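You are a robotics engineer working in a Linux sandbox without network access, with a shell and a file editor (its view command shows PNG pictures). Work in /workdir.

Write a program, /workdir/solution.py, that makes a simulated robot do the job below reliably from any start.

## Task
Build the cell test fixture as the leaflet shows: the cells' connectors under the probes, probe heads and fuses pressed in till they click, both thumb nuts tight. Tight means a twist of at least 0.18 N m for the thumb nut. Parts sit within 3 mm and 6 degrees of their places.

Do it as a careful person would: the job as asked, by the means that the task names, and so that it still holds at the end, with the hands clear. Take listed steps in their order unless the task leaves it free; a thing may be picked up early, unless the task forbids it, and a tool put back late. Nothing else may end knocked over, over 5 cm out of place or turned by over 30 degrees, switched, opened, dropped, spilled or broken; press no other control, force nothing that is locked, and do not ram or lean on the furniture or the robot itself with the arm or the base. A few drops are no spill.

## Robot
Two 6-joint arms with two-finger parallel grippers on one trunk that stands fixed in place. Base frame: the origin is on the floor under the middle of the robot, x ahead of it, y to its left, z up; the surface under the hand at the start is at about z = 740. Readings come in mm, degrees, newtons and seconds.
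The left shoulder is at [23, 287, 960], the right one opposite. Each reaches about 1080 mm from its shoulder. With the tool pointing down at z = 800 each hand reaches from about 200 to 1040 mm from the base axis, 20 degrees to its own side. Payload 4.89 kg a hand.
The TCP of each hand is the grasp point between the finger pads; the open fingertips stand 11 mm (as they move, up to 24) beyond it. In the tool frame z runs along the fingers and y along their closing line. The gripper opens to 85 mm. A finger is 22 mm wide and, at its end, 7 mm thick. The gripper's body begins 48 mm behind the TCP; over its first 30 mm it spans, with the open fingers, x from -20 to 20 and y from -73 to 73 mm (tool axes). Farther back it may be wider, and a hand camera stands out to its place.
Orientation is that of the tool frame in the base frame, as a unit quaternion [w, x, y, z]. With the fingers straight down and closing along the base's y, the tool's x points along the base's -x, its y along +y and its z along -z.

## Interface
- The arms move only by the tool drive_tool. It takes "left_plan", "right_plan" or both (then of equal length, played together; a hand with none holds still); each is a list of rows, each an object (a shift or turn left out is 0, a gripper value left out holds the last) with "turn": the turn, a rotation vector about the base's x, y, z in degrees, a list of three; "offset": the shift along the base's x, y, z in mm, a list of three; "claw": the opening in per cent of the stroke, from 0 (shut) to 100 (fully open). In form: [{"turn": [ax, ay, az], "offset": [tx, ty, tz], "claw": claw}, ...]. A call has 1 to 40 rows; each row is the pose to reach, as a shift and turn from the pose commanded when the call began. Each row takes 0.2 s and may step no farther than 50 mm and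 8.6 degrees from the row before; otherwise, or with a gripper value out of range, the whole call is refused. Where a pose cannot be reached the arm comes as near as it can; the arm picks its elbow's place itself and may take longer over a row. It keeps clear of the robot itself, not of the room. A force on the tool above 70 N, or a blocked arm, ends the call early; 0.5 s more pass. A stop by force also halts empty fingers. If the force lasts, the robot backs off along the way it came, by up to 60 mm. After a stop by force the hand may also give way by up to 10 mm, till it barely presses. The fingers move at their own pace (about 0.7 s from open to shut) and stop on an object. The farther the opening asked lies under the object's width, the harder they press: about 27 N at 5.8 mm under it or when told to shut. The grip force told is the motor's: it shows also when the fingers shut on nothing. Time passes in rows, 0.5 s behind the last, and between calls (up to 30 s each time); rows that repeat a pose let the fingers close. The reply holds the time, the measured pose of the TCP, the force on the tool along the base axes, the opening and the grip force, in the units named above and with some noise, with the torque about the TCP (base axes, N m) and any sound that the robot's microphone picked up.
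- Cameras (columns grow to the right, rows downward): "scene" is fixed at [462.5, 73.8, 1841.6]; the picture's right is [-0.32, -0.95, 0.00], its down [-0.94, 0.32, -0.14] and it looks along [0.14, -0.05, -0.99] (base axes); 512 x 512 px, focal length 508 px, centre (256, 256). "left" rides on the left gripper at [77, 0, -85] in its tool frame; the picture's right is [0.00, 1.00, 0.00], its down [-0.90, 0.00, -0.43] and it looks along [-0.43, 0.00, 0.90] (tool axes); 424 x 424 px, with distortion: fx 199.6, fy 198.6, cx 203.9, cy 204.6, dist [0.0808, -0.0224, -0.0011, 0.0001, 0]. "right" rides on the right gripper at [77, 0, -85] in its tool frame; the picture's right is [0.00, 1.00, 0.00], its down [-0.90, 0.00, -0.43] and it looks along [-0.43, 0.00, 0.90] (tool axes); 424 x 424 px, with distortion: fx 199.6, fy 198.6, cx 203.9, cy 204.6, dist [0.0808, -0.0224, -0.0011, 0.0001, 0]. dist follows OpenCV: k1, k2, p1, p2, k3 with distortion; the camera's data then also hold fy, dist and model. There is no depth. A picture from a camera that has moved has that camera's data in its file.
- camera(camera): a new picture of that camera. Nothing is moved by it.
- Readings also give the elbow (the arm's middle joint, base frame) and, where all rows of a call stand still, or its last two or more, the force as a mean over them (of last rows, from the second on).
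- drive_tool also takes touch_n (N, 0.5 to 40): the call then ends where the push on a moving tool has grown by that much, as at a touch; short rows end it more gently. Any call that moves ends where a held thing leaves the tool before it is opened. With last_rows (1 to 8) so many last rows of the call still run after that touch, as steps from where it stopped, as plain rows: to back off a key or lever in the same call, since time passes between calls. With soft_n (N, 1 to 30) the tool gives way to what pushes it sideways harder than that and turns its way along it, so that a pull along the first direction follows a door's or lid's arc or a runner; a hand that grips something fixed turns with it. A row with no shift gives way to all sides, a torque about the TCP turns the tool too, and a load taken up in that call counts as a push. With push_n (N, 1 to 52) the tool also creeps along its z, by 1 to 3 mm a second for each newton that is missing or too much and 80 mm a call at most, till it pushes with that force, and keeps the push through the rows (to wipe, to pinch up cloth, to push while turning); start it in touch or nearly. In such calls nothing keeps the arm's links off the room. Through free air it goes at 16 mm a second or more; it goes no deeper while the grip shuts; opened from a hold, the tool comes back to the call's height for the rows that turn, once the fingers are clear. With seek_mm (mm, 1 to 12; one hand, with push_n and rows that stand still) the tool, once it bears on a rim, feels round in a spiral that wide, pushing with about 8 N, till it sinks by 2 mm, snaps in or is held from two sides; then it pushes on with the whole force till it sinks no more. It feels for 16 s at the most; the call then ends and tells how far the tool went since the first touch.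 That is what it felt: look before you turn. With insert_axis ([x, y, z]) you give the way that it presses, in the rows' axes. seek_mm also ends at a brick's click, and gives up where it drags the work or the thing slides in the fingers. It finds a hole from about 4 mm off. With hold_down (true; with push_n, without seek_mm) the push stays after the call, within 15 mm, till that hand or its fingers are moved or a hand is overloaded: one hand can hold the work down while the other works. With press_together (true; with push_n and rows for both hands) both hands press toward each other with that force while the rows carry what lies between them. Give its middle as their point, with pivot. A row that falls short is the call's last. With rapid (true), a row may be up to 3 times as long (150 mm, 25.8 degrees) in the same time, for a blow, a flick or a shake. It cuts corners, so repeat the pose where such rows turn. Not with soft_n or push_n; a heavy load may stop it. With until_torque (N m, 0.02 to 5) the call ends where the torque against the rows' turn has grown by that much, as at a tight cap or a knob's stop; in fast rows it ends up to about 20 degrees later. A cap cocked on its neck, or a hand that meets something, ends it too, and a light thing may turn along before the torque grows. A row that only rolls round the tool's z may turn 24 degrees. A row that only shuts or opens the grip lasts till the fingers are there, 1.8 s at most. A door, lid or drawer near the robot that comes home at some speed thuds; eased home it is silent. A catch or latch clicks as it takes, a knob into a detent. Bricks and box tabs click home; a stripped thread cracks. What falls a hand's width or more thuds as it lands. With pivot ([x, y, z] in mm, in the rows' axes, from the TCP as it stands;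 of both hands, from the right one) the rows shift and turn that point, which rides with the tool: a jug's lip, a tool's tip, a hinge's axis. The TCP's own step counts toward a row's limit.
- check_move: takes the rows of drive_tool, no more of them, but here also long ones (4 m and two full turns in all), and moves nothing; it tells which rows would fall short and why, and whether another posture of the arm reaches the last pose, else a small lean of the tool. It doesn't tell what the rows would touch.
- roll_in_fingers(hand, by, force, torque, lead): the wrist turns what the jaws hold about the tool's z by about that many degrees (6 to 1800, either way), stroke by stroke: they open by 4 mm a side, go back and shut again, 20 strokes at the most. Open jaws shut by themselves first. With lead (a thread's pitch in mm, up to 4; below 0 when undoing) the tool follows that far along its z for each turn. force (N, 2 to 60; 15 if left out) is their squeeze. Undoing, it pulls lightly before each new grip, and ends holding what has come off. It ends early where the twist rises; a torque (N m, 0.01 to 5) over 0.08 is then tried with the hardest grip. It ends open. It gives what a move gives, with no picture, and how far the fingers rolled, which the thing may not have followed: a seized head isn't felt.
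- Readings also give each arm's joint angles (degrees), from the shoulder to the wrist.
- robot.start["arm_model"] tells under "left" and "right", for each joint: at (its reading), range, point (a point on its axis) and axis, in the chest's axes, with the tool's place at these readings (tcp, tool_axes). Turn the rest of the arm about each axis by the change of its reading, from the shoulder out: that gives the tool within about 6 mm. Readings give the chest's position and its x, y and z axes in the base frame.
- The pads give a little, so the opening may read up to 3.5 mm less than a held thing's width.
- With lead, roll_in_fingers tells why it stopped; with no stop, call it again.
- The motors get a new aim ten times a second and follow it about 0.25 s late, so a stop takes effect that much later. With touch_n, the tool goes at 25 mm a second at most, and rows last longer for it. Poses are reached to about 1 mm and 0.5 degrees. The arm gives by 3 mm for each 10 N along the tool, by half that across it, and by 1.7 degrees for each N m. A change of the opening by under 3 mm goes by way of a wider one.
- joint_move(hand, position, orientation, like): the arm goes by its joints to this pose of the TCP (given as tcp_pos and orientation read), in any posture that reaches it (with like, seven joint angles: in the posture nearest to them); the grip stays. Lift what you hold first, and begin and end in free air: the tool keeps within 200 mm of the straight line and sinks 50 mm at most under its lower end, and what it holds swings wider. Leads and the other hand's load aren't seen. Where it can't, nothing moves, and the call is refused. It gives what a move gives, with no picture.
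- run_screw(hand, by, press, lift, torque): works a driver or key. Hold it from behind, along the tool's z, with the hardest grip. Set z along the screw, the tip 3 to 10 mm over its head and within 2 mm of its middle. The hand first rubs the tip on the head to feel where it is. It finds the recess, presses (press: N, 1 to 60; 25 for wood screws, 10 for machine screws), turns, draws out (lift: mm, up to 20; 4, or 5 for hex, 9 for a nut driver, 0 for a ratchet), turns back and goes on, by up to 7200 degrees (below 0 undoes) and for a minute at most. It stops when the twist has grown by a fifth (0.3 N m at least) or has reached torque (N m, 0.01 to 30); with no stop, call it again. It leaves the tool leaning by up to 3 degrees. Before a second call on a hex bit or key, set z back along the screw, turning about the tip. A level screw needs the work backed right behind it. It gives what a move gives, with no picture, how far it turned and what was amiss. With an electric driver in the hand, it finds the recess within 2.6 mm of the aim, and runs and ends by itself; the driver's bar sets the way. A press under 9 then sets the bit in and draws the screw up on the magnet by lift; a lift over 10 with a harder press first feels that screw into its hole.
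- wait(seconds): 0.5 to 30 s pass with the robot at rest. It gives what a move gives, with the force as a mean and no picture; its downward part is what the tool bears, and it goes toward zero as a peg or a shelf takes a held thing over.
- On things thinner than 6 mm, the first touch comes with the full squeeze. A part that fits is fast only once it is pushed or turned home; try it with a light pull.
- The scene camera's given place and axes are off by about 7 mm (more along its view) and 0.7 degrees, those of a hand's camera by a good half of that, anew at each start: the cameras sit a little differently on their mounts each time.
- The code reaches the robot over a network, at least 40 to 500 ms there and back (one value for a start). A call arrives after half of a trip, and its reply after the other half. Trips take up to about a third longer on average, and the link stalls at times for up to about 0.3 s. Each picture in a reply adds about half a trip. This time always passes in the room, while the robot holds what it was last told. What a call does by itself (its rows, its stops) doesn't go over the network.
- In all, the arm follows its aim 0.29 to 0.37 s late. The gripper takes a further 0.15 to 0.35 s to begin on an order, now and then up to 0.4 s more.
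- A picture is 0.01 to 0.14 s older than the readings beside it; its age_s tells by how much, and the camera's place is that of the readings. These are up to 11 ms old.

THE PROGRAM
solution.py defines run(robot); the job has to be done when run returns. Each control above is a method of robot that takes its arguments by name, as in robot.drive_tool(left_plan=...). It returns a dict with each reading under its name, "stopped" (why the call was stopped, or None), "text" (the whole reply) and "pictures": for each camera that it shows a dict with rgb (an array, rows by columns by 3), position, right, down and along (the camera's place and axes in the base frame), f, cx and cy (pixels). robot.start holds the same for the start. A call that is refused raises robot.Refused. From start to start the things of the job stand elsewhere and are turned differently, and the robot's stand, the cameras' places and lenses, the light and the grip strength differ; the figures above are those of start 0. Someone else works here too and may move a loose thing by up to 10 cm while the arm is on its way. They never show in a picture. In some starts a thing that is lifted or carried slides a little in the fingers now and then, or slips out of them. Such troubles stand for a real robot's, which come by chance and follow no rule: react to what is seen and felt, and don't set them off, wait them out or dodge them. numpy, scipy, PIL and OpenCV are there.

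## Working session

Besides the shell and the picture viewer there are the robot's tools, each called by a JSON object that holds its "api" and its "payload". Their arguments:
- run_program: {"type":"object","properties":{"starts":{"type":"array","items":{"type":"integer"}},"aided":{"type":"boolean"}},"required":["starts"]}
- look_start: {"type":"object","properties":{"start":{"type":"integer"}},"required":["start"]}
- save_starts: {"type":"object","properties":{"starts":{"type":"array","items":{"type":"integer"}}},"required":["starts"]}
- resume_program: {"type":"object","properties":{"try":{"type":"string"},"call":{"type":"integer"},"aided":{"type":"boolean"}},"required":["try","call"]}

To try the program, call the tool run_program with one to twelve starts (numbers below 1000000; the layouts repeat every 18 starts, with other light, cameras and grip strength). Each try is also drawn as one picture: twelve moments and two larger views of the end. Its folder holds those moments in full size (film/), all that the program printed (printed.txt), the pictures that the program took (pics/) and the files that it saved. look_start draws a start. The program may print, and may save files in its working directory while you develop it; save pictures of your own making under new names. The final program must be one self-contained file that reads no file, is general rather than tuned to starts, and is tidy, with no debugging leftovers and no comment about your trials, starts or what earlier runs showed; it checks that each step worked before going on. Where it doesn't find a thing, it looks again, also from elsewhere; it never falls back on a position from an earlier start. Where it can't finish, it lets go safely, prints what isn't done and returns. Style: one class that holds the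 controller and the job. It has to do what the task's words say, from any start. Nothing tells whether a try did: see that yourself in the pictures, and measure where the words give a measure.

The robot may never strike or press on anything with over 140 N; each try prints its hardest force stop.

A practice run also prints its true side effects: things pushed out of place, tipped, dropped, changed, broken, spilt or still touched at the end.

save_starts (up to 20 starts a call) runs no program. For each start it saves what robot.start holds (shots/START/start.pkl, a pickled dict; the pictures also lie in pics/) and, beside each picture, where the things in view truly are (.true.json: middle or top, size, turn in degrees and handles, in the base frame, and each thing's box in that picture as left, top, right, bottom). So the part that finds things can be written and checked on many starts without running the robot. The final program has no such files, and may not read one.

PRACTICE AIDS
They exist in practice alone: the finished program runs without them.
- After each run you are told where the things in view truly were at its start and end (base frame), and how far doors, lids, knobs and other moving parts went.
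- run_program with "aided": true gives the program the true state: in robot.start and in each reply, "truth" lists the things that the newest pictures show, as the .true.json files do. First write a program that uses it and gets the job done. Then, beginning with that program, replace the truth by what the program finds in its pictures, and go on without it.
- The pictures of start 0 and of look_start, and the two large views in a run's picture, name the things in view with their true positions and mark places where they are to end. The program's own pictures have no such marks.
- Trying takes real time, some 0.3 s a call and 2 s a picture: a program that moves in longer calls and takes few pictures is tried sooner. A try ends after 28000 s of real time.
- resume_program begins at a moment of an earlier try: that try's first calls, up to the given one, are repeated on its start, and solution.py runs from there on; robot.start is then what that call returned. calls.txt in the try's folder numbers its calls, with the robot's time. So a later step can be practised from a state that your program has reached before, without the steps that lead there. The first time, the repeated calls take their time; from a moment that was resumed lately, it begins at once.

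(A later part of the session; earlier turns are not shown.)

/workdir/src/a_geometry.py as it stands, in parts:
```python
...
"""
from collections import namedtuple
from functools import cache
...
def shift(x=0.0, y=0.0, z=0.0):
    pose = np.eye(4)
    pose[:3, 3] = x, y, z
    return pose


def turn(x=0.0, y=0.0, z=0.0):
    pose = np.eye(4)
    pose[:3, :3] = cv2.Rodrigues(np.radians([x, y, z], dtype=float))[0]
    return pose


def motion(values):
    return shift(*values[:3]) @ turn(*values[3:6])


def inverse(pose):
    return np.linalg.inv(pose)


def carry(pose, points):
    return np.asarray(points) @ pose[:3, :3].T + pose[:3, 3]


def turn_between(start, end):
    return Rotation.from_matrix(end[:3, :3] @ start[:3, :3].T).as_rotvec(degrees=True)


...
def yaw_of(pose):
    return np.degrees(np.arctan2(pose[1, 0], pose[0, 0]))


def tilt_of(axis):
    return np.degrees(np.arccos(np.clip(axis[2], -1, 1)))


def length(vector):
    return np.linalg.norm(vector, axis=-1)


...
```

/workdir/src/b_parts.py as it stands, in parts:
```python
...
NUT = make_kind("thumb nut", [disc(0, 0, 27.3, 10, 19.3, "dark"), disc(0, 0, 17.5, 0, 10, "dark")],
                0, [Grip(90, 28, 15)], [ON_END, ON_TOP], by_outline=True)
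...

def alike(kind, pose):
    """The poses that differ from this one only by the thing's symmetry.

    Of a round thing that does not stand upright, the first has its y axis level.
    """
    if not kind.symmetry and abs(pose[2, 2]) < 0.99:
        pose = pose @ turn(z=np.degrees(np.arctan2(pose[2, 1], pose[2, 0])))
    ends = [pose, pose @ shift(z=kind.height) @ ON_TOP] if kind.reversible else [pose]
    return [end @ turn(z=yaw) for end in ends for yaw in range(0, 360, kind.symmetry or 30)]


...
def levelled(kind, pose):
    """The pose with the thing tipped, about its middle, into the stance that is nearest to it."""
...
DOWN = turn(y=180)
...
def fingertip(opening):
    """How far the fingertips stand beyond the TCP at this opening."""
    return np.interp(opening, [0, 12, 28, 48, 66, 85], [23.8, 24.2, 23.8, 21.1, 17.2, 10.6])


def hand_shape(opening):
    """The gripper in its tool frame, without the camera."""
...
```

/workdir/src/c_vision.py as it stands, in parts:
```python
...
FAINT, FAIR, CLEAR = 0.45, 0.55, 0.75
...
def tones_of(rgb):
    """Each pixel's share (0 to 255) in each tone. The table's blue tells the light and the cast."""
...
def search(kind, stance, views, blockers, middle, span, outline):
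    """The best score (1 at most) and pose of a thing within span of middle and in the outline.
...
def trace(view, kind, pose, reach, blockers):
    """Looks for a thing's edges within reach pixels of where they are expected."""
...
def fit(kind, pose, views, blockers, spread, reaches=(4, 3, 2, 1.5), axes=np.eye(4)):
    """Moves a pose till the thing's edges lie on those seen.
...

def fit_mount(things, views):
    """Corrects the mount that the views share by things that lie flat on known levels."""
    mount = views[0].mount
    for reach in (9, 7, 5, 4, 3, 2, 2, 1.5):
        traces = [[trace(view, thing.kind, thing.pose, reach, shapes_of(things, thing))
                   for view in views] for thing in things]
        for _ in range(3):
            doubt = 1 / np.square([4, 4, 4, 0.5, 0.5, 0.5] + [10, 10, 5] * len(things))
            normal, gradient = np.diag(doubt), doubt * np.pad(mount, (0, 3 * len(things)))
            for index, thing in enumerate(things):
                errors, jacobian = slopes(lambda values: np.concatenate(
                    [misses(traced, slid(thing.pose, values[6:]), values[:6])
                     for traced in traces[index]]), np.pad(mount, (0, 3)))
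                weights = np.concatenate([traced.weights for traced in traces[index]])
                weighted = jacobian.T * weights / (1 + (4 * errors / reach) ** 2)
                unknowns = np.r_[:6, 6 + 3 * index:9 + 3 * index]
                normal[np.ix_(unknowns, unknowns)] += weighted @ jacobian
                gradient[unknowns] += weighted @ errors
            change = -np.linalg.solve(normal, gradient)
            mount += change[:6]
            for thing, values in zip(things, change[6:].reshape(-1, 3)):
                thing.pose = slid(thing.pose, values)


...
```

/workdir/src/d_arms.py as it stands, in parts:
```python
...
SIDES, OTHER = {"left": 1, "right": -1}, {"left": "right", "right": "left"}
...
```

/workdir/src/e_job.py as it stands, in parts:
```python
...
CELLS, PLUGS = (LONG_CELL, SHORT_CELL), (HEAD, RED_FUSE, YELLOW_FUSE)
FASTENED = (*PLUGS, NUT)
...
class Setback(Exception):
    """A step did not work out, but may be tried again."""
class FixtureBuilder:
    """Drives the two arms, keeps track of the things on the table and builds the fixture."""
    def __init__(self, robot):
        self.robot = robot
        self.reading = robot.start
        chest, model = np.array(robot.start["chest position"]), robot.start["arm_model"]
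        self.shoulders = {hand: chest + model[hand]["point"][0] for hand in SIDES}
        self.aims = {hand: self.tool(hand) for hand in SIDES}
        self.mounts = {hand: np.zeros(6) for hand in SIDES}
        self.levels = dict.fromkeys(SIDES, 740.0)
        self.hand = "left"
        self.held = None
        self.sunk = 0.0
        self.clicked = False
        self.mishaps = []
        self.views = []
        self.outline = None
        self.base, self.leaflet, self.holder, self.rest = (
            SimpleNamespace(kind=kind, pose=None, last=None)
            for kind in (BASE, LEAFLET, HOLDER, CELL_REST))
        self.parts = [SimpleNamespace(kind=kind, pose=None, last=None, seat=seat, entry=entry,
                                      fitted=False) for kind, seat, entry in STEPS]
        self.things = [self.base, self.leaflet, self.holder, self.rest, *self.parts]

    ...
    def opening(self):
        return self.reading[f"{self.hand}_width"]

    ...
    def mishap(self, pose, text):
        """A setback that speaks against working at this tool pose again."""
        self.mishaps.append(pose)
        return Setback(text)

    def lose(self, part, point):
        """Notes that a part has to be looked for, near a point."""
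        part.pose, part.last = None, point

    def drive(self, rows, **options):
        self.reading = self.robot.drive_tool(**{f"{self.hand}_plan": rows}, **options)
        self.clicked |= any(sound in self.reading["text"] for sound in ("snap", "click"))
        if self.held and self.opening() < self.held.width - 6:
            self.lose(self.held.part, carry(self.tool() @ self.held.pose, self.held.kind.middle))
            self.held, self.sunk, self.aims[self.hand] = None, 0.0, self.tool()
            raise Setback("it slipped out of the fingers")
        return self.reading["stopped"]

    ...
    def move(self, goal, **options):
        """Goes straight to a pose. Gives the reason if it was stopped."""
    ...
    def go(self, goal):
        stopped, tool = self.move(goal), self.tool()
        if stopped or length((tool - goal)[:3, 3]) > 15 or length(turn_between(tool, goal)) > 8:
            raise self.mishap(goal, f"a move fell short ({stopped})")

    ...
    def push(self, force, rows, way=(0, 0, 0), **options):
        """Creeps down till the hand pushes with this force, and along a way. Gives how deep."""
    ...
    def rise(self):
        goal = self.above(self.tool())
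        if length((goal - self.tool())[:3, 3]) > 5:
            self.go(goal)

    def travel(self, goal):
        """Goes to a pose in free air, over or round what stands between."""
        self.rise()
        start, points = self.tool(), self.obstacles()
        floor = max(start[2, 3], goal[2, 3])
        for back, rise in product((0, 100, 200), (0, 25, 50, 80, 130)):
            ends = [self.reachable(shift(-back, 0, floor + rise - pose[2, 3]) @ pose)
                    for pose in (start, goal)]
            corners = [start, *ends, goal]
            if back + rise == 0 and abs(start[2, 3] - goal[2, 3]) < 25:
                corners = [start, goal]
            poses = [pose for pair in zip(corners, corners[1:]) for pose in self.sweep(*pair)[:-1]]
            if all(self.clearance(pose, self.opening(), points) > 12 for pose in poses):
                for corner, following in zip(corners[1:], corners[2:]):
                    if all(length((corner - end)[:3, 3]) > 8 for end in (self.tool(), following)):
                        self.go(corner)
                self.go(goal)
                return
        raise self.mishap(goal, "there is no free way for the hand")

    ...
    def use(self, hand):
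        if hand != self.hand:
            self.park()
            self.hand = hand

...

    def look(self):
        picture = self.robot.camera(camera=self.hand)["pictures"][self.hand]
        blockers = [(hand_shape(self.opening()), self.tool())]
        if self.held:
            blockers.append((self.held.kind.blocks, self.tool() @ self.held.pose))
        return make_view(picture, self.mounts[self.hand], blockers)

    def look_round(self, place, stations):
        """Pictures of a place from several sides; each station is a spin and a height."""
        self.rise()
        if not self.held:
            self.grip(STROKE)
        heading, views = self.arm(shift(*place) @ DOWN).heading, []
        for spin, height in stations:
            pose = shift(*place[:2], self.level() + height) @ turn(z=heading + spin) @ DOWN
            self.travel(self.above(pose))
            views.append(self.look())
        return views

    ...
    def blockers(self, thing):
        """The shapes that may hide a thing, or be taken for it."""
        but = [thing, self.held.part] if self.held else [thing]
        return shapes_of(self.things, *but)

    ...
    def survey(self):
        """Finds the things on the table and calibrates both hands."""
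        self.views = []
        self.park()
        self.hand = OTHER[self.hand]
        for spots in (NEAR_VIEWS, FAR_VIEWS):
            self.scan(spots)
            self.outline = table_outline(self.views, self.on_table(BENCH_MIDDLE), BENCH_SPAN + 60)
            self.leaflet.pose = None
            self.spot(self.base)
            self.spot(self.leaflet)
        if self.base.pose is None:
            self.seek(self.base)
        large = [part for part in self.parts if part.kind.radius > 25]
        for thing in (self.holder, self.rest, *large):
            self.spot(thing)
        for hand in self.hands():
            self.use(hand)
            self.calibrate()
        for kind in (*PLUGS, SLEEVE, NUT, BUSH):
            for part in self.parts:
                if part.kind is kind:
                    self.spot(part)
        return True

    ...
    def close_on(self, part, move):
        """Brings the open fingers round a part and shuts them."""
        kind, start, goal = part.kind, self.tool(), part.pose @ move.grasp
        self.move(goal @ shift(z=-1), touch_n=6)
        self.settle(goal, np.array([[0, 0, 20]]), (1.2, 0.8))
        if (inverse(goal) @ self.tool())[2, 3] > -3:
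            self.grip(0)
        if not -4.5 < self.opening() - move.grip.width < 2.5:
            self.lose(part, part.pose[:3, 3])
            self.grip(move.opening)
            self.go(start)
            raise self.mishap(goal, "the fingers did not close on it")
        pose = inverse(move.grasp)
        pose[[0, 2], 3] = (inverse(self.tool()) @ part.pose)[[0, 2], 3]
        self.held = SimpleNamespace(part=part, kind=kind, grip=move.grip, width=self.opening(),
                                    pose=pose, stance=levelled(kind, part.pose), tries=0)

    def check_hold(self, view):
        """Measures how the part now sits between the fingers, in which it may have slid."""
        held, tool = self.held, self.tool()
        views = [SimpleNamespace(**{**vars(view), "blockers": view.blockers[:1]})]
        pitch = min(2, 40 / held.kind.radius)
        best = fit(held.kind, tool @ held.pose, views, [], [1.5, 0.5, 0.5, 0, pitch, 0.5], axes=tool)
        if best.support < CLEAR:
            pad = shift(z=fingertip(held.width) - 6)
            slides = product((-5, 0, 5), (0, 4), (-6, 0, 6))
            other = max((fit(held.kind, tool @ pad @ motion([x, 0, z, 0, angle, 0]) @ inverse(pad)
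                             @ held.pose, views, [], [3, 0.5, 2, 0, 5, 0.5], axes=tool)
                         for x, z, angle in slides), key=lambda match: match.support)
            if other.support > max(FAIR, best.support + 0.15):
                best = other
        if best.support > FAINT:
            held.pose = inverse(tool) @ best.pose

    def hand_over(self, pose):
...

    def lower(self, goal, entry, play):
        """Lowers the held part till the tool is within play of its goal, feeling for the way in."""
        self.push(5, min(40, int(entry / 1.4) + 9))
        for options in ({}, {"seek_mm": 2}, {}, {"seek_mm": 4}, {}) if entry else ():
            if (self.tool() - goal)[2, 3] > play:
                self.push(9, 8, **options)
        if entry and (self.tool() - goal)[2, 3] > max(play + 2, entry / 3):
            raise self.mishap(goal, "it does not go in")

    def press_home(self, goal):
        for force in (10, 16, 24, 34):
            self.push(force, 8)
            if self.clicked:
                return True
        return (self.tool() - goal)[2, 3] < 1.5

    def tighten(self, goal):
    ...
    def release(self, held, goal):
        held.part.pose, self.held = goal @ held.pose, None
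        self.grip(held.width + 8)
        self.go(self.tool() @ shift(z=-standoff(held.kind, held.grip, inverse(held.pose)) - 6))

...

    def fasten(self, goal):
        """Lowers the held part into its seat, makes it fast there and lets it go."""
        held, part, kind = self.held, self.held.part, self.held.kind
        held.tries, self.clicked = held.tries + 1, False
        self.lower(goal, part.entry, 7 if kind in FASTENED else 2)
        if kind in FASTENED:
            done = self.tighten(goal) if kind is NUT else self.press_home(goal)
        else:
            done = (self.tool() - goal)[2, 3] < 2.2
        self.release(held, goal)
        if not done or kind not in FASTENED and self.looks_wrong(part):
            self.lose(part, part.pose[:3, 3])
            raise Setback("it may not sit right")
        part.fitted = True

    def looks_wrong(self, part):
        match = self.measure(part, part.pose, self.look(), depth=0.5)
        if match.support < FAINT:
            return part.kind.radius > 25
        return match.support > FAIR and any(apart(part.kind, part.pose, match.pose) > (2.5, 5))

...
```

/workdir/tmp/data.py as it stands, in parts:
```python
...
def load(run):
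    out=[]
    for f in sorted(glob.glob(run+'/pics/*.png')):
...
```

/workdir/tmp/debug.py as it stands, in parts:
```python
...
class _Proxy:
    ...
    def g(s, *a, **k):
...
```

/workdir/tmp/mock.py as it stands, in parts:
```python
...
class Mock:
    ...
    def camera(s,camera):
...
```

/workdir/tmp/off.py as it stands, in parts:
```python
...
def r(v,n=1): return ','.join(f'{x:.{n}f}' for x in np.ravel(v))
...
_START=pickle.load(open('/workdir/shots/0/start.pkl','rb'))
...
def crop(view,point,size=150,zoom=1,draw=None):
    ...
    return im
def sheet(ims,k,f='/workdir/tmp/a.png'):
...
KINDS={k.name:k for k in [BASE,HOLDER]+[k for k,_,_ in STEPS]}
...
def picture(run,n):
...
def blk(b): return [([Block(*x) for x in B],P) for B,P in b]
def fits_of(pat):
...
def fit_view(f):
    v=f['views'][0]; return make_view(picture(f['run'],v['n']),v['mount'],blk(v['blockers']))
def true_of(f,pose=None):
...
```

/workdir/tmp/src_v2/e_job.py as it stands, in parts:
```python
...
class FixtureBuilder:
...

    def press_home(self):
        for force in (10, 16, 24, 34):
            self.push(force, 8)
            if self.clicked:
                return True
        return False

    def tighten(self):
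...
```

```bash
cd /workdir; cp -r src tmp/src_v3; python3 - <<'E'
s=open('src/e_job.py').read()
def sub(old,new,n=1):
    global s
    assert s.count(old)==n,(old,s.count(old)); s=s.replace(old,new)
def method(name,new):
    global s
    a=s.index(f'    def {name}('); import re
    m=re.search(r'\n\n    (def |# ---)|\n\n\ndef ',s[a:]); s=s[:a]+new.strip('\n')+s[a+m.start():]
method('measure','''
    def measure(self, thing, pose, view):
        """Fits a thing's edges in a view, starting from a pose and from round it."""
        spins_unseen = not thing.kind.symmetry and abs(pose[2, 2]) > 0.99
        spread = [4, 4, 0.7, 0, 0, 0 if spins_unseen else 8]
        return best_of(fit(thing.kind, shift(x, y) @ pose, [view], self.blockers(thing), spread)
                       for x, y in product((0, -3.5, 3.5), repeat=2))
''')
sub('''        pose[[0, 2], 3] = (inverse(self.tool()) @ part.pose)[[0, 2], 3]
        self.held = SimpleNamespace(part=part, kind=kind, grip=move.grip, width=self.opening(),
                                    pose=pose, stance=levelled(kind, part.pose), tries=0)
''','''        pose[[0, 2], 3] = (inverse(tool) @ part.pose)[[0, 2], 3]
        match = fit(kind, tool @ pose, [self.look()], self.blockers(part),
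                    [1, 0.5, 0.3, 0, 0.3, 0.3], axes=tool)
        self.held = SimpleNamespace(
            part=part, kind=kind, pose=inverse(tool) @ match.pose if match.support > FAIR else pose,
            grip=move.grip, width=self.opening(), stance=levelled(kind, part.pose), tries=0)
''')
sub('''        pose = inverse(move.grasp)
''','''        tool, pose = self.tool(), inverse(move.grasp)
''')
method('check_hold','''
    def check_hold(self, view):
        """Makes sure that the held part has neither sunk nor swung between the fingers."""
        held, tool = self.held, self.tool()
        kind, before = held.kind, tool @ held.pose
        views = [SimpleNamespace(**{**vars(view), "blockers": view.blockers[:1]})]
        lean = np.degrees(np.arctan2(-tool[2, 0], -tool[2, 2]))
        plumb = tool @ shift(z=fingertip(held.width) - 6) @ turn(y=lean)
        swings = (0, 5, -5, 12, -12, 22, -22) if is_large(kind) else (0,)
        best = best_of((fit(kind, plumb @ shift(z=sink) @ turn(y=swing) @ inverse(plumb) @ before,
                            views, [], [0.2, 0.3, 2, 0, 2 * is_large(kind), 0.3], axes=plumb)
                        for swing, sink in product(swings, (0, 4, 8))), lead=0.1)
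        moved = length(carry(best.pose, kind.body) - carry(before, kind.body)).max()
        if best.support > FAIR and moved > 2.2:
            held.pose = inverse(tool) @ best.pose
            raise Setback("it has slid in the fingers")
''')
sub('''        self.rise()
        self.check_hold(self.look())
''','')
sub('''        self.clicked |= any(sound in self.reading["text"] for sound in ("snap", "click"))
''','''        for sound in re.findall(r"\\b(?:snap|click|pop)\\b", self.reading["text"]):
            self.latched = sound != "pop"
''')
sub('self.clicked = False','self.latched = False')
method('lower','''
    def lower(self, goal, entry, play):
        """Lowers the held part till the tool is within play of its goal, feeling for the way in."""
        self.push(5, min(40, int(entry / 1.4) + 9))
        for options in ({}, {"seek_mm": 2}, {}, {"seek_mm": 4}, {}) if entry else ():
            if (self.tool() - goal)[2, 3] > play:
                self.push(9, 8, **options)
        if entry and (self.tool() - goal)[2, 3] > max(play + 2, entry / 3):
            raise self.mishap(goal, "it does not go in")
''')
method('press_home','''
    def press_home(self):
        for force in (10, 16, 24, 34):
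            self.push(force, 8)
            if self.latched:
                break
''')
method('fasten','''
    def fasten(self, goal):
        """Lowers the held part into its seat, makes it fast there and lets it go."""
        held, part, kind = self.held, self.held.part, self.held.kind
        held.tries, self.latched = held.tries + 1, False
        self.lower(goal, part.entry, 7 if kind in FASTENED else 2)
        if kind in PLUGS:
            self.press_home()
        done = self.tighten(goal) if kind is NUT else abs((self.tool() - goal)[2, 3]) < 2.2
        self.release(held, goal)
        if kind in PLUGS:
            done = self.latched
        if not done or kind not in FASTENED and self.looks_wrong(part):
            self.lose(part, part.pose[:3, 3])
            raise Setback("it may not sit right")
        part.fitted = True
''')
sub('self.look(), depth=0.5)','self.look())')
sub('return part.kind.radius > 25','return is_large(part.kind)')
sub('if part.kind.radius > 25]','if is_large(part.kind)]')
open('src/e_job.py','w').write(s)
s=open('src/c_vision.py').read()
sub('''def fit_mount(''','''def best_of(matches, lead=0.0):
    """The match with most support; the first is given a lead."""
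    first, *others = matches
    best = max(others, key=lambda match: match.support)
    return best if best.support > first.support + lead else first


def fit_mount(''')
open('src/c_vision.py','w').write(s)
s=open('src/b_parts.py').read()
sub('''def alike(kind, pose):''','''def is_large(kind):
    return kind.radius > 25


def alike(kind, pose):''')
open('src/b_parts.py','w').write(s)
s=open('src/a_geometry.py').read()
sub('from collections import namedtuple','import re\nfrom collections import namedtuple')
open('src/a_geometry.py','w').write(s)
E
cat > tmp/t_hold2.py <<'E'
exec(open('/workdir/tmp/off.py').read())
B=FixtureBuilder(SimpleNamespace(start=_START)); seq=[]; last={}; n=0; stats=[]
_bo=best_of
def best_of(ms,lead=0):
    global M; ms=list(ms); M=ms[0],_bo(ms,lead); return M[1]
for f in fits_of(sys.argv[1]):
    k=KINDS[f['kind']]
    if not f['held']:
        if k.grips: B.held=None; last=f
        continue
    tool=f['tool']; B.tool=lambda: tool; v=fit_view(f); t=true_of(f)
    if B.held is None or B.held.kind is not k:
        src=B.measure(SimpleNamespace(kind=k),last['out'],fit_view(last)) if last['kind']==k.name else None
        own=inverse(tool)@f['start']
        if src: own[:3,3]=(own@inverse(last['out'])@src.pose)[:3,3]*[1,0,1]+own[:3,3]*[0,1,0]
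        v.blockers=v.blockers[:1]; m=fit(k,tool@own,[v],[],[1,.5,.3,0,.3,.3],axes=tool)
        w=2*abs(v.blockers[0][0][1].y)-7.5
        B.held=SimpleNamespace(kind=k,pose=inverse(tool)@m.pose if m.support>FAIR else own,width=w); t0=carry(inverse(tool),t['centre']); s0=m.support
        if m.support<.65 or length((inverse(tool)@m.pose-own)[:3,3])>1.5: print('  fresh',f['run'],f['n'],k.name,f'{m.support:.2f}',r((inverse(tool)@m.pose-own)[:3,3]))
        continue
    before=B.held.pose; n+=1; true=carry(inverse(tool),t['centre'])-t0
    try: B.check_hold(v); slid=False
    except Setback: slid=True
    moved=length(carry(inverse(tool)@M[1].pose,k.body)-carry(before,k.body)).max(); stats.append(moved)
    if slid or true[2]>2 or moved>1.6 or M[1].support<.6: print(f['run'],f['n'],k.name,'SLID' if slid else '',f'moved {moved:.1f}',r((inverse(tool)@M[1].pose-before)[:3,3]),r(turn_between(before,inverse(tool)@M[1].pose)),'true',r(true),f'sup {s0:.2f} {M[0].support:.2f} {M[1].support:.2f}')
print(n,np.percentile(stats,[50,90,97]))
E
python3 tmp/t_hold2.py '015*'
```

```text
015_start0 99 short nest  moved 1.7 0.1,-0.2,1.1 -0.0,-0.9,-0.1 true -0.1,0.1,-0.6 sup 0.76 0.69 0.69
015_start0 144 long cell SLID moved 4.5 0.1,-0.3,0.6 0.0,5.1,0.2 true -1.1,-1.2,2.6 sup 0.86 0.91 0.91
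015_start0 146 long cell SLID moved 3.6 0.1,-0.1,0.5 0.0,4.0,0.1 true -0.4,-1.3,2.7 sup 0.86 0.84 0.84
015_start0 259 bar  moved 2.0 -0.5,-0.0,-0.4 -0.0,-0.9,0.1 true 0.2,-0.1,-0.2 sup 0.96 0.90 0.90
015_start0 261 bar  moved 1.7 -0.3,0.5,-0.2 -0.0,-0.8,0.0 true -0.0,0.7,0.3 sup 0.96 0.92 0.92
015_start0 302 probe head SLID moved 3.0 -0.1,-0.1,-3.0 -0.0,0.0,-0.0 true -0.2,-0.1,-0.9 sup 0.70 0.70 0.70
015_start0 304 probe head  moved 1.8 0.1,0.3,1.8 0.0,0.0,0.1 true -0.7,0.6,-0.8 sup 0.70 0.71 0.71
015_start1 82 long nest SLID moved 2.5 -0.1,0.5,0.3 -0.0,2.5,0.0 true -0.2,1.0,0.6 sup 0.90 0.80 0.80
015_start1 171 long cell SLID moved 2.5 0.3,-0.1,1.9 0.0,0.7,0.1 true 0.6,0.9,0.2 sup 0.93 0.86 0.86
015_start1 193 long cell  moved 1.8 0.1,1.3,1.1 0.0,0.1,0.2 true 1.0,0.1,0.1 sup 0.99 0.87 0.87
015_start1 220 short cell SLID moved 2.4 0.1,-0.2,1.2 -0.0,2.5,0.1 true -0.2,0.2,0.0 sup 0.95 0.84 0.84
015_start1 243 short cell  moved 0.5 0.0,-0.3,0.2 -0.0,0.4,-0.1 true -0.1,0.6,0.3 sup 0.97 0.56 0.56
015_start1 245 short cell  moved 0.7 -0.0,-0.2,-0.5 0.0,0.4,0.0 true -0.2,-0.2,-0.3 sup 0.97 0.51 0.51
015_start1 331 bar  moved 1.9 -0.3,0.0,-0.8 -0.0,-0.6,0.1 true 0.7,-0.1,-0.9 sup 0.96 0.98 0.98
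  fresh 015_start1 360 probe head 0.50 -0.3,0.1,0.0
015_start1 362 probe head  moved 1.1 0.2,-0.1,-1.1 0.0,-0.0,-0.0 true -0.2,0.2,0.3 sup 0.50 0.53 0.53
015_start14 331 bush  moved 1.8 0.0,-0.2,1.8 -0.0,-0.0,0.0 true -0.2,-0.6,0.3 sup 0.90 0.97 0.97
015_start14 458 red fuse  moved 1.9 -0.0,0.1,1.9 -0.0,-0.0,0.0 true 0.7,-1.2,0.0 sup 0.83 1.00 1.00
015_start5 129 long cell  moved 1.6 -0.0,-0.1,1.0 0.0,0.8,-0.1 true 0.2,-0.4,0.4 sup 0.95 0.90 0.90
015_start5 179 short cell  moved 1.9 -0.1,1.6,-0.6 0.0,0.7,-0.0 true -0.7,0.1,-0.5 sup 0.97 0.92 0.92
015_start5 181 short cell  moved 1.3 -0.0,-0.1,-0.9 -0.0,0.8,0.0 true 0.0,0.5,-0.9 sup 0.97 0.48 0.48
015_start5 201 short cell SLID moved 2.8 -0.1,0.2,-2.1 -0.0,1.4,-0.1 true -0.5,0.1,-0.3 sup 0.98 0.91 0.91
015_start5 343 probe head SLID moved 3.3 -0.1,-0.1,3.3 0.0,0.0,-0.0 true 0.9,0.3,0.0 sup 0.70 0.59 0.71
015_start5 477 red fuse  moved 1.7 0.0,0.1,1.7 -0.0,0.0,0.0 true 0.2,-0.4,0.1 sup 0.82 0.72 0.72
015_start5 479 red fuse  moved 1.8 0.0,0.0,1.8 0.0,-0.0,-0.0 true 0.8,-0.8,0.2 sup 0.82 0.80 0.80
  fresh 015_start5 502 yellow fuse 0.43 -0.3,0.1,0.0
015_start5 508 yellow fuse  moved 0.8 0.1,0.1,0.8 -0.0,-0.0,-0.0 true 0.4,-0.6,0.1 sup 0.43 0.51 0.51
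015_start8 99 short nest SLID moved 2.6 -0.3,-0.7,-0.3 0.0,-3.5,-0.1 true 0.1,-0.7,0.2 sup 0.85 0.63 0.63
015_start8 121 long cell  moved 1.9 -0.3,0.4,-1.2 -0.0,0.8,-0.2 true 0.3,-0.5,0.4 sup 0.99 0.76 0.76
015_start8 123 long cell  moved 1.7 -0.1,0.3,-0.7 -0.0,-1.2,-0.1 true -0.7,-0.4,0.5 sup 0.99 0.77 0.77
015_start8 149 short cell  moved 2.1 -0.1,0.0,-1.4 0.0,1.4,-0.1 true 0.6,0.6,0.5 sup 0.97 0.87 0.87
015_start8 151 short cell  moved 1.6 -0.1,0.2,-1.2 -0.0,0.8,0.0 true -0.3,-0.1,0.4 sup 0.97 0.78 0.78
015_start8 239 bar  moved 1.9 0.3,-0.2,1.6 0.0,-0.1,-0.2 true -0.2,1.1,0.0 sup 0.93 0.80 0.80
015_start8 241 bar  moved 2.2 0.2,-0.5,1.4 0.0,-0.3,-0.2 true 0.4,0.5,-0.7 sup 0.93 0.83 0.83
015_start8 402 red fuse SLID moved 6.1 -0.0,0.1,6.1 -0.0,-0.0,0.0 true -0.8,-0.1,4.1 sup 0.73 0.53 0.79
015_start8 404 red fuse  moved 0.5 0.0,0.0,0.5 0.0,-0.0,0.0 true 0.1,-0.2,4.3 sup 0.73 0.81 0.81
172 [0.71233436 1.8598844  2.78216323]
```

```bash
cd /workdir; python3 - <<'E'
s=open('src/e_job.py').read()
a=s.index("        best = best_of((fit(kind, plumb"); b=s.index("            held.pose = inverse(tool) @ best.pose")
s=s[:a]+'''        still = fit(kind, before, views, [], [0.1, 0.1, 0.1, 0, 0, 0], (2, 1.5))
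        best = best_of(fit(kind, plumb @ shift(z=sink) @ turn(y=swing) @ inverse(plumb) @ before,
                           views, [], [0.2, 0.3, 2, 0, 2 * is_large(kind), 0.3], axes=plumb)
                       for swing, sink in product(swings, (0, 4, 8)))
        moved = length(carry(best.pose, kind.body) - carry(before, kind.body)).max()
        self.dbg = still, best
        if moved > 2 and best.support > max(FAIR, still.support + 0.15):
'''+s[b:]
open('src/e_job.py','w').write(s)
s=open('tmp/t_hold2.py').read()
s=s.replace("    moved=length(","    M=B.dbg; moved=length(").replace('or moved>1.6 or M[1].support<.6','or moved>2')
open('tmp/t_hold2.py','w').write(s)
E
python3 tmp/t_hold2.py '015*'
```

```text
015_start0 78 long nest SLID moved 2.3 0.4,-0.5,1.2 0.0,-1.2,0.1 true -0.1,-0.2,0.1 sup 0.88 0.72 0.89
015_start0 144 long cell SLID moved 4.5 0.1,-0.3,0.6 0.0,5.1,0.2 true -1.1,-1.2,2.6 sup 0.86 0.43 0.91
015_start0 146 long cell  moved 3.6 0.1,-0.1,0.5 0.0,4.0,0.1 true -0.4,-1.3,2.7 sup 0.86 0.86 0.84
015_start0 302 probe head  moved 3.0 -0.1,-0.1,-3.0 -0.0,0.0,-0.0 true -0.2,-0.1,-0.9 sup 0.70 0.57 0.70
015_start1 82 long nest SLID moved 3.8 -0.4,0.4,1.2 -0.1,3.2,0.1 true -0.2,1.0,0.6 sup 0.90 0.54 0.81
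015_start1 171 long cell SLID moved 2.5 0.2,-0.1,2.1 0.0,0.5,0.1 true 0.6,0.9,0.2 sup 0.93 0.64 0.89
015_start1 220 short cell  moved 2.4 0.1,-0.2,1.2 -0.0,2.5,0.1 true -0.2,0.2,0.0 sup 0.95 0.69 0.84
015_start1 222 short cell  moved 2.2 0.1,-0.1,0.8 0.0,2.8,0.0 true 0.3,0.5,-0.7 sup 0.95 0.81 0.93
015_start1 243 short cell  moved 13.5 1.4,-0.5,6.3 0.0,14.3,-0.1 true -0.1,0.6,0.3 sup 0.97 0.59 0.56
015_start1 245 short cell  moved 18.0 -2.1,0.0,7.9 0.0,-20.1,0.0 true -0.2,-0.2,-0.3 sup 0.97 0.52 0.57
  fresh 015_start1 360 probe head 0.50 -0.3,0.1,0.0
015_start5 131 long cell SLID moved 4.0 -0.3,0.3,2.5 0.0,-1.9,0.2 true -0.1,-0.1,-0.1 sup 0.95 0.71 0.91
015_start5 181 short cell  moved 2.7 0.4,-0.1,-1.7 0.0,1.9,-0.0 true 0.0,0.5,-0.9 sup 0.97 0.43 0.53
015_start5 201 short cell SLID moved 2.8 -0.1,0.2,-2.1 -0.0,1.4,-0.1 true -0.5,0.1,-0.3 sup 0.98 0.64 0.91
015_start5 203 short cell  moved 2.0 -0.4,-0.3,0.8 -0.0,-2.2,-0.0 true -0.7,-0.2,-0.2 sup 0.98 0.77 0.85
015_start5 343 probe head SLID moved 3.3 -0.1,-0.1,3.3 0.0,0.0,-0.0 true 0.9,0.3,0.0 sup 0.70 0.30 0.71
015_start5 479 red fuse SLID moved 2.7 -0.0,0.0,2.7 -0.0,-0.0,0.0 true 0.8,-0.8,0.2 sup 0.82 0.67 0.85
  fresh 015_start5 502 yellow fuse 0.43 -0.3,0.1,0.0
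015_start5 508 yellow fuse  moved 9.6 1.1,0.0,9.6 -0.0,-0.0,-0.0 true 0.4,-0.6,0.1 sup 0.43 0.40 0.52
015_start8 99 short nest SLID moved 2.6 -0.3,-0.7,-0.3 0.0,-3.5,-0.1 true 0.1,-0.7,0.2 sup 0.85 0.18 0.63
015_start8 149 short cell SLID moved 2.1 -0.1,0.0,-1.4 0.0,1.4,-0.1 true 0.6,0.6,0.5 sup 0.97 0.57 0.87
015_start8 151 short cell  moved 2.0 -0.5,0.2,0.8 0.0,-2.4,0.0 true -0.3,-0.1,0.4 sup 0.97 0.74 0.78
015_start8 239 bar SLID moved 2.3 0.3,-0.2,1.6 -0.0,-0.3,-0.2 true -0.2,1.1,0.0 sup 0.93 0.65 0.82
015_start8 241 bar  moved 3.0 1.1,-0.2,-1.1 0.0,0.9,-0.0 true 0.4,0.5,-0.7 sup 0.93 0.84 0.93
015_start8 402 red fuse SLID moved 6.1 -0.0,0.1,6.1 -0.0,-0.0,0.0 true -0.8,-0.1,4.1 sup 0.73 0.57 0.79
015_start8 404 red fuse  moved 0.5 0.0,0.0,0.5 0.0,-0.0,0.0 true 0.1,-0.2,4.3 sup 0.73 0.74 0.81
172 [0.7522491  2.31507703 3.96250628]
```

```bash
cd /workdir; cat > tmp/t_age.py <<'E'
exec(open('/workdir/tmp/off.py').read())
from collections import defaultdict
D=defaultdict(dict)
for f in fits_of('015*'):
    d=picture(f['run'],f['n']); g=np.eye(4); g[:3,:3]=Rotation.from_matrix(np.array([d['right'],d['down'],d['along']]).T).as_matrix(); g[:3,3]=d['position']
    D[f['run'],f['views'][0]['hand']][f['n']]=inverse(f['tool'])@g
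for key,d in D.items():
    P=np.array(list(d.values())); m=np.median(P,0); tip=carry(inverse(m),[0,0,20])
    e=np.array([carry(q,tip)-[0,0,20] for q in P]); print(key,len(P),r(m[:3,3]),'sd',r(e.std(0),2),'max',r(np.abs(e).max(0)),[(n,r(x)) for n,x in zip(d,e) if length(x)>1.3][:5])
E
python3 tmp/t_age.py; python3 tmp/v.py runs/015_start8 97 99 101 crop=120,150,170; cp tmp/a.png tmp/b.png;  python3 tmp/v.py runs/015_start5 339 341 343 crop=150,200,110 2>/dev/null || grep 'HOLD probe' runs/015_start5/log.txt | cut -c1-60
```

```text
('015_start0', 'left') 75 76.1,-0.6,-84.2 sd 0.47,0.38,0.15 max 1.3,1.4,0.3 [(227, '0.4,1.4,-0.1'), (231, '0.2,1.3,0.2')]
('015_start0', 'right') 22 76.4,-0.6,-85.1 sd 0.26,0.25,0.15 max 0.6,0.5,0.3 []
('015_start1', 'left') 43 76.1,0.8,-84.0 sd 1.00,0.74,0.32 max 2.3,2.4,1.0 [(68, '-0.2,-2.4,-0.8'), (70, '-0.1,-2.0,-0.8'), (76, '0.1,-2.4,-0.7'), (82, '1.0,-1.7,1.0'), (84, '0.9,-1.4,0.7')]
('015_start1', 'right') 65 76.1,-0.2,-85.3 sd 0.34,0.60,0.18 max 1.3,1.2,0.4 [(353, '1.1,0.9,-0.1'), (355, '1.3,1.0,0.3'), (360, '1.2,1.1,0.0')]
('015_start14', 'left') 54 76.2,-0.7,-84.2 sd 0.26,0.52,0.23 max 0.6,1.3,0.5 [(236, '0.0,1.3,0.5')]
('015_start14', 'right') 42 77.0,-0.5,-85.1 sd 0.43,0.23,0.16 max 1.0,0.5,0.3 []
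('015_start5', 'left') 90 76.4,-0.7,-84.2 sd 0.51,0.55,0.19 max 1.6,1.7,0.5 [(129, '1.5,-0.1,0.3'), (140, '0.2,1.5,-0.0'), (142, '-0.2,1.5,0.1'), (147, '0.4,1.6,-0.2'), (179, '-0.0,1.5,-0.0')]
('015_start5', 'right') 12 77.0,-0.6,-85.0 sd 0.17,0.22,0.20 max 0.4,0.4,0.5 []
('015_start8', 'left') 39 74.3,-0.6,-79.8 sd 0.66,0.30,0.14 max 1.4,0.9,0.4 [(91, '1.4,0.7,0.0'), (93, '1.2,0.9,-0.1'), (97, '1.2,0.8,-0.0'), (142, '1.2,-0.4,-0.4')]
('015_start8', 'right') 48 77.2,-0.4,-85.0 sd 0.32,0.30,0.13 max 0.8,0.9,0.3 []
    HOLD probe head v[319] (889.9,0.6,796.5 y-74.1 t1.1) sup
    HOLD probe head v[321] (747.1,245.0,811.6 y-101.0 t0.6) 
    HOLD probe head v[323] (747.5,246.2,802.7 y-101.0 t0.5) 
    HOLD probe head v[341] (636.4,77.8,795.4 y-76.5 t1.1) su
    HOLD probe head v[343] (735.6,176.8,809.3 y78.6 t0.2) su
    HOLD probe head v[345] (735.2,177.0,802.1 y78.7 t0.1) su
```

```bash
cd /workdir; cat > tmp/t_age2.py <<'E'
exec(open('/workdir/tmp/off.py').read())
from collections import defaultdict
from scipy.optimize import least_squares
D=defaultdict(dict)
for f in fits_of('015*'):
    d=picture(f['run'],f['n']); g=np.eye(4); g[:3,:3]=Rotation.from_matrix(np.array([d['right'],d['down'],d['along']]).T).as_matrix(); g[:3,3]=d['position']
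    D[f['run'],f['views'][0]['hand']][f['n']]=f['tool'],g
for key,d in D.items():
    T=np.array([v[0] for v in d.values()]); G=np.array([v[1] for v in d.values()]); M0=inverse(T[0])@G[0]
    def res(x,use):
        out=[]
        for t,g in zip(T,G):
            c=t@M0@motion(x[:6]); c2=turn(*x[9:12]*use[1])@c; c2[:3,3]=c[:3,3]+x[6:9]*use[0]
            out.append(np.r_[(c2-g)[:3,3],turn_between(g,c2)])
        return np.r_[np.ravel(out),x[6:]*.01]
    a=least_squares(res,np.zeros(12),args=((0,0),)); b=least_squares(res,np.zeros(12),args=((1,1),))
    print(key,'const',r(a.fun[:-6].reshape(-1,6).std(0),2),'| with base offset',r(b.fun[:-6].reshape(-1,6).std(0),2),'x',r(b.x[6:],2))
d=D['015_start1','left']; M=np.median([inverse(t)@g for t,g in d.values()],0)
for n,(t,g) in list(d.items())[:26]: print(n,r(t[:3,3],0),f'yaw {yaw_of(t):.0f} tilt {tilt_of(-t[:3,2]):.0f}','base d',r((g-t@M)[:3,3]),r(turn_between(t@M,g),2))
E
python3 tmp/t_age2.py
```

```text
('015_start0', 'left') const 0.32,0.43,0.15,0.05,0.05,0.04 | with base offset 0.17,0.17,0.15,0.04,0.04,0.04 x 0.74,-0.63,0.39,0.06,0.02,-0.34
('015_start0', 'right') const 0.28,0.26,0.15,0.05,0.05,0.04 | with base offset 0.19,0.16,0.14,0.04,0.05,0.04 x 0.44,-0.47,0.24,0.04,0.07,0.04
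('015_start1', 'left') const 0.34,0.52,0.17,0.04,0.04,0.04 | with base offset 0.14,0.18,0.17,0.04,0.04,0.05 x 0.95,0.92,-0.62,0.05,-0.03,0.01
('015_start1', 'right') const 0.29,0.44,0.19,0.05,0.05,0.04 | with base offset 0.17,0.18,0.19,0.04,0.05,0.04 x 0.82,0.50,0.44,0.04,-0.02,-0.02
('015_start14', 'left') const 0.49,0.23,0.20,0.04,0.06,0.05 | with base offset 0.19,0.19,0.18,0.04,0.05,0.05 x 0.40,-0.93,-0.30,0.03,-0.01,-0.09
('015_start14', 'right') const 0.35,0.26,0.15,0.05,0.06,0.05 | with base offset 0.15,0.18,0.15,0.05,0.05,0.05 x 0.20,-0.75,0.39,0.04,-0.00,-0.03
('015_start5', 'left') const 0.43,0.33,0.19,0.05,0.05,0.04 | with base offset 0.19,0.19,0.19,0.05,0.04,0.04 x 0.22,-0.92,0.25,-0.02,-0.07,0.04
('015_start5', 'right') const 0.19,0.23,0.18,0.06,0.03,0.03 | with base offset 0.16,0.23,0.18,0.05,0.03,0.03 x 0.06,-0.67,0.56,0.01,-0.05,-0.04
('015_start8', 'left') const 0.43,0.27,0.16,0.04,0.05,0.04 | with base offset 0.17,0.17,0.16,0.04,0.05,0.04 x -0.45,-0.78,8.77,0.01,0.01,0.10
('015_start8', 'right') const 0.28,0.27,0.14,0.04,0.04,0.05 | with base offset 0.15,0.17,0.14,0.04,0.04,0.05 x -0.42,-0.52,0.64,0.02,-0.01,0.06
68 1026,433,810 yaw -68 tilt 60 base d 1.6,1.6,0.2 0.01,-0.14,0.00
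70 1022,453,770 yaw -68 tilt 60 base d 1.4,1.2,0.4 0.09,-0.03,0.03
76 1028,438,818 yaw -68 tilt 60 base d 1.9,1.4,0.4 -0.01,-0.07,-0.04
82 449,-82,818 yaw 22 tilt 60 base d 0.6,1.8,0.3 0.12,-0.04,0.01
84 453,-85,775 yaw 23 tilt 58 base d 0.5,1.5,0.4 0.13,0.03,-0.03
93 502,-63,814 yaw -158 tilt 0 base d 0.8,-0.2,-0.3 0.09,-0.03,0.06
95 504,-63,779 yaw -158 tilt 0 base d 0.8,-0.3,-0.2 0.10,-0.02,0.05
109 505,-59,806 yaw -159 tilt 0 base d 0.5,0.1,0.1 -0.06,0.06,-0.09
111 504,-59,778 yaw -159 tilt 0 base d 0.6,0.1,0.1 0.01,-0.05,-0.11
115 507,-59,820 yaw -159 tilt 0 base d 0.6,0.2,-0.1 0.05,-0.01,-0.09
119 633,84,818 yaw 170 tilt 0 base d -0.0,0.2,-0.0 0.01,-0.04,-0.00
121 636,84,796 yaw 170 tilt 0 base d 0.2,0.1,-0.1 0.01,-0.00,0.02
129 635,84,800 yaw 170 tilt 0 base d -0.0,0.0,-0.1 0.01,-0.02,-0.00
135 627,348,813 yaw -168 tilt 0 base d 0.2,-0.2,-0.1 -0.05,-0.11,0.00
137 626,347,784 yaw -167 tilt 0 base d 0.5,0.2,0.3 -0.01,-0.02,-0.04
141 624,348,818 yaw -167 tilt 0 base d 0.3,-0.2,0.1 -0.04,0.01,0.02
145 636,155,819 yaw 169 tilt 0 base d -0.1,0.4,0.1 0.02,-0.06,-0.02
147 634,150,798 yaw 169 tilt 1 base d 0.1,0.3,0.0 -0.04,-0.01,-0.03
156 631,151,808 yaw 170 tilt 1 base d 0.0,0.4,0.2 0.04,0.02,0.01
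160 888,431,814 yaw -175 tilt 1 base d 0.4,-0.2,-0.1 0.04,-0.08,-0.04
162 885,434,790 yaw -176 tilt 0 base d 0.5,0.0,-0.2 0.03,-0.03,0.01
167 886,434,818 yaw -176 tilt 0 base d 0.5,-0.2,-0.1 0.05,-0.01,0.01
171 524,-68,818 yaw 64 tilt 0 base d 0.8,1.9,-0.0 0.13,-0.03,-0.06
173 520,-67,772 yaw 64 tilt 1 base d 0.7,1.8,0.1 0.11,-0.02,-0.04
182 522,-67,817 yaw -116 tilt 0 base d 1.2,-0.0,0.1 0.04,-0.05,0.01
184 521,-67,774 yaw -117 tilt 0 base d 1.4,-0.3,-0.1 0.08,-0.13,-0.04
```

```bash
cd /workdir; python3 - <<'E'
import pickle,glob
for f in glob.glob('/workdir/runs/00[2-7]*/log.pkl')[:3]:
    L=pickle.load(open(f,'rb')); print(f,type(L),len(L))
    x=L[0] if isinstance(L,list) else next(iter(L.values())); print(type(x), list(x) if isinstance(x,dict) else [type(y) for y in x])
s=pickle.load(open('/workdir/shots/0/start.pkl','rb')); print(list(s)); print({k:v for k,v in s['pictures']['left'].items() if k!='rgb'})
E
grep -n 'camera' runs/002_start1/solution.py runs/003_start4/solution.py | head; grep -n camera runs/015_start0/calls.txt | head -3; cat runs/002_start1/printed.txt | head -30 | cut -c1-300
```

```text
/workdir/runs/005_start4/log.pkl <class 'list'> 26
<class 'dict'> ['position', 'right', 'down', 'along', 'f', 'cx', 'cy', 'fy', 'dist', 'model', 'age_s', 'rgb', 'tag', 'hand', 'read']
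/workdir/runs/004_start4/log.pkl <class 'list'> 36
<class 'dict'> ['position', 'right', 'down', 'along', 'f', 'cx', 'cy', 'fy', 'dist', 'model', 'age_s', 'rgb', 'tag', 'hand', 'read']
/workdir/runs/007_start4/log.pkl <class 'list'> 18
<class 'dict'> ['position', 'right', 'down', 'along', 'f', 'cx', 'cy', 'fy', 'dist', 'model', 'age_s', 'rgb', 'tag', 'hand', 'read']
['stopped', 'text', 'clock', 'left_tcp_pos', 'left_orientation', 'left_force', 'left_wrist_torque', 'left_width', 'left_grasp_force', 'left_joint angles', 'left_elbow', 'right_tcp_pos', 'right_orientation', 'right_force', 'right_wrist_torque', 'right_width', 'right_grasp_force', 'right_joint angles', 'right_elbow', 'chest position', 'chest axes', 'pictures', 'arm_model']
{'position': array([ 465.4,  144.2, 1148.7]), 'right': array([3.e-04, 1.e+00, 6.e-04]), 'down': array([ 9.031e-01, -5.000e-04,  4.295e-01]), 'along': array([ 4.295e-01,  4.000e-04, -9.031e-01]), 'f': 199.6, 'cx': 203.9, 'cy': 204.6, 'fy': 198.6, 'dist': array([ 0.0808, -0.0224, -0.0011,  0.0001,  0.    ]), 'model': 'radial', 'age_s': 0.023}
runs/003_start4/solution.py:23:        t=time.time(); r=s.r.camera(camera=h); print('pic',list(r), round(time.time()-t,2)); return r
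5:5 7.4 s camera
7:7 10.2 s camera
12:12 18.8 s cameragrep: runs/002_start1/solution.py: No such file or directory
cat: runs/002_start1/printed.txt: No such file or directory
```

```bash
cd /workdir; grep -m2 '^pic' runs/003_start4/printed.txt | cut -c1-600; python3 - <<'E'
import pickle
L=pickle.load(open('/workdir/runs/004_start4/log.pkl','rb')); print(list(L[0]['read']))
E
```

```text
pic ['stopped', 'text', 'taken', 'truth', 'pictures'] 1.1
pic ['stopped', 'text', 'taken', 'truth', 'pictures'] 1.42
['stopped', 'clock', 'left_tcp_pos', 'left_orientation', 'left_force', 'left_mean force', 'left_wrist_torque', 'left_width', 'left_grasp_force', 'left_joint angles', 'left_elbow', 'right_tcp_pos', 'right_orientation', 'right_force', 'right_mean force', 'right_wrist_torque', 'right_width', 'right_grasp_force', 'right_joint angles', 'right_elbow', "left joints allow a turn about the tool's z of", 'chest position', 'chest axes']
```

```bash
cd /workdir; cat > tmp/ed.py <<'E'
import re
class Ed:
    def __init__(s,f): s.f='/workdir/'+f; s.s=open(s.f).read()
    def sub(s,old,new,n=1):
        assert s.s.count(old)==n,(old,s.s.count(old)); s.s=s.s.replace(old,new); s.save(); return s
    def method(s,name,new):
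        a=s.s.index(f'    def {name}('); m=re.search(r'\n\n    (def |# ---)|\n\n\ndef ',s.s[a:]); new=new.strip('\n')
        s.s=s.s[:a]+new+s.s[a+m.start()+(0 if new else 2):]; s.save(); return s
    def function(s,name,new):
        a=s.s.index(f'\ndef {name}(')+1; m=re.search(r'\n\n\n\S|\n\Z',s.s[a:]); new=new.strip('\n')
        s.s=s.s[:a]+new+s.s[a+m.start()+(0 if new else 3):]; s.save(); return s
    def save(s): open(s.f,'w').write(s.s)
E
python3 - <<'E'
exec(open('/workdir/tmp/ed.py').read())
Ed('src/c_vision.py').function('make_view','''
def given_pose(picture):
    axes = np.array([picture["right"], picture["down"], picture["along"]], float).T
    pose = shift(*picture["position"])
    pose[:3, :3] = Rotation.from_matrix(axes).as_matrix()
    return pose


def make_view(picture, given, mount, blockers):
    """A picture with its camera. mount corrects the camera's given pose; blockers hide things."""
    rgb = np.asarray(picture["rgb"], np.uint8)
    return SimpleNamespace(
        rgb=rgb, tones=tones_of(rgb), given=given, mount=mount, blockers=blockers,
        focal=np.array([picture["f"], picture.get("fy", picture["f"])]),
        centre=np.array([picture["cx"], picture["cy"]]), dist=picture.get("dist", np.zeros(5)))
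''').function('best_of','''
def best_of(matches):
    return max(matches, key=lambda match: match.support)
''')
e=Ed('src/e_job.py')
e.sub('''        self.mounts = {hand''','''        self.cameras = {hand: inverse(self.tool(hand)) @ given_pose(robot.start["pictures"][hand])
                        for hand in SIDES}
        self.mounts = {hand''')
e.method('look','''
    def look(self):
        """A picture of the hand's camera, placed by the tool's reading so that the two agree."""
        picture = self.robot.camera(camera=self.hand)["pictures"][self.hand]
        blockers = [(hand_shape(self.opening()), self.tool())]
        if self.held:
            blockers.append((self.held.kind.blocks, self.tool() @ self.held.pose))
        return make_view(picture, self.tool() @ self.cameras[self.hand], self.mounts[self.hand],
                         blockers)
''')
o=Ed('tmp/off.py')
o.sub('''    v=f['views'][0]; return make_view(picture(f['run'],v['n']),v['mount'],blk(v['blockers']))''','''    v=f['views'][0]; pic=picture(f['run'],v['n']); given=v.get('given')
    if given is None: given=f['tool']@inverse(f['tool'])@given_pose(pic) if not os.environ.get('TOOLCAM') else f['tool']@_M0
    return make_view(pic,given,v['mount'],blk(v['blockers']))
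_M0=inverse(shift(*_START['left_tcp_pos'])@DOWN)@given_pose(_START['pictures']['left'])''')
t=Ed('tmp/t_hold2.py')
t.sub('''_bo=best_of
def best_of(ms,lead=0):
    global M; ms=list(ms); M=ms[0],_bo(ms,lead); return M[1]
''','').sub("        v.blockers=v.blockers[:1]; m=","        REF=inverse(tool)@v.given; v.blockers=v.blockers[:1]; m=").sub("    before=B.held.pose;","    v.given=tool@REF; before=B.held.pose;")
E
python3 tmp/t_hold2.py '015*'
```

```text
015_start0 144 long cell SLID moved 5.2 0.5,-0.7,1.9 -0.0,4.3,0.3 true -1.1,-1.2,2.6 sup 0.86 0.52 0.95
015_start0 146 long cell  moved 0.1 -0.1,-0.1,-0.0 0.0,0.1,0.0 true -0.4,-1.3,2.7 sup 0.86 0.91 0.92
015_start1 173 long cell  moved 2.9 -0.9,0.1,1.5 0.0,-1.5,0.2 true 0.6,0.1,0.1 sup 0.93 0.89 0.93
  fresh 015_start1 360 probe head 0.50 -0.3,0.1,0.0
015_start5 179 short cell  moved 2.1 -0.9,0.0,1.3 -0.0,-1.1,-0.0 true -0.7,0.1,-0.5 sup 0.97 0.96 0.98
  fresh 015_start5 502 yellow fuse 0.43 -0.3,0.1,0.0
015_start5 508 yellow fuse SLID moved 9.7 1.1,-0.1,9.6 -0.0,-0.0,-0.0 true 0.4,-0.6,0.1 sup 0.43 0.35 0.62
015_start8 402 red fuse SLID moved 4.9 -0.0,0.1,4.9 -0.0,-0.0,0.0 true -0.8,-0.1,4.1 sup 0.73 0.65 0.82
015_start8 404 red fuse  moved 0.5 0.0,0.1,0.4 0.0,-0.0,0.0 true 0.1,-0.2,4.3 sup 0.73 0.80 0.79
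172 [0.22508914 1.1061767  1.95889983]
```

```bash
cd /workdir; cat > tmp/t_fresh.py <<'E'
exec(open('/workdir/tmp/off.py').read())
ims=[]
for run,n in (('015_start5',502),('015_start5',506),('015_start5',508),('015_start1',360),('015_start5',341),('015_start8',398)):
    f=[f for f in fits_of(run) if f['n']==n and f['held']]
    if not f: print('no',n); continue
    f=f[0]; v=fit_view(f); v.blockers=v.blockers[:1]; k=KINDS[f['kind']]; tool=f['tool']
    ms=[fit(k,tool@shift(x)@inverse(tool)@f['start'],[v],[],[1,.5,.3,0,.3,.3],axes=tool) for x in (0,-2,2)]
    print(n,[(r((m.pose-f['start'])[:3,3]@tool[:3,:3]),round(m.support,2),m.count) for m in ms])
    tr=trace(v,k,ms[0].pose,1.5,[])
    ims.append(crop(v,carry(ms[0].pose,k.middle),70,7,carry(ms[0].pose,tr.points)))
sheet(ims,3)
E
python3 tmp/t_fresh.py
```

```text
502 [('-0.3,0.1,0.0', np.float64(0.43), 42), ('-1.4,-0.0,0.1', np.float64(0.49), 43), ('1.0,0.0,-0.1', np.float64(0.4), 43)]
506 [('0.3,-0.3,0.1', np.float64(0.92), 60), ('0.2,-0.3,0.2', np.float64(0.93), 60), ('0.5,-0.3,-0.1', np.float64(0.87), 60)]
508 [('-0.2,0.0,-0.1', np.float64(0.95), 60), ('-0.5,0.1,0.1', np.float64(0.97), 60), ('-0.0,0.0,-0.2', np.float64(0.93), 60)]
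360 [('-0.2,0.1,0.0', np.float64(0.5), 62), ('-0.6,-0.1,0.1', np.float64(0.47), 59), ('0.3,0.1,-0.1', np.float64(0.52), 62)]
341 [('-0.2,0.4,0.0', np.float64(0.7), 54), ('-0.5,0.4,0.1', np.float64(0.66), 53), ('0.9,0.3,-0.1', np.float64(0.69), 54)]
398 [('-0.7,-0.5,-0.0', np.float64(0.73), 37), ('-1.7,-0.4,0.0', np.float64(0.77), 35), ('0.9,-0.4,-0.1', np.float64(0.68), 47)]
```

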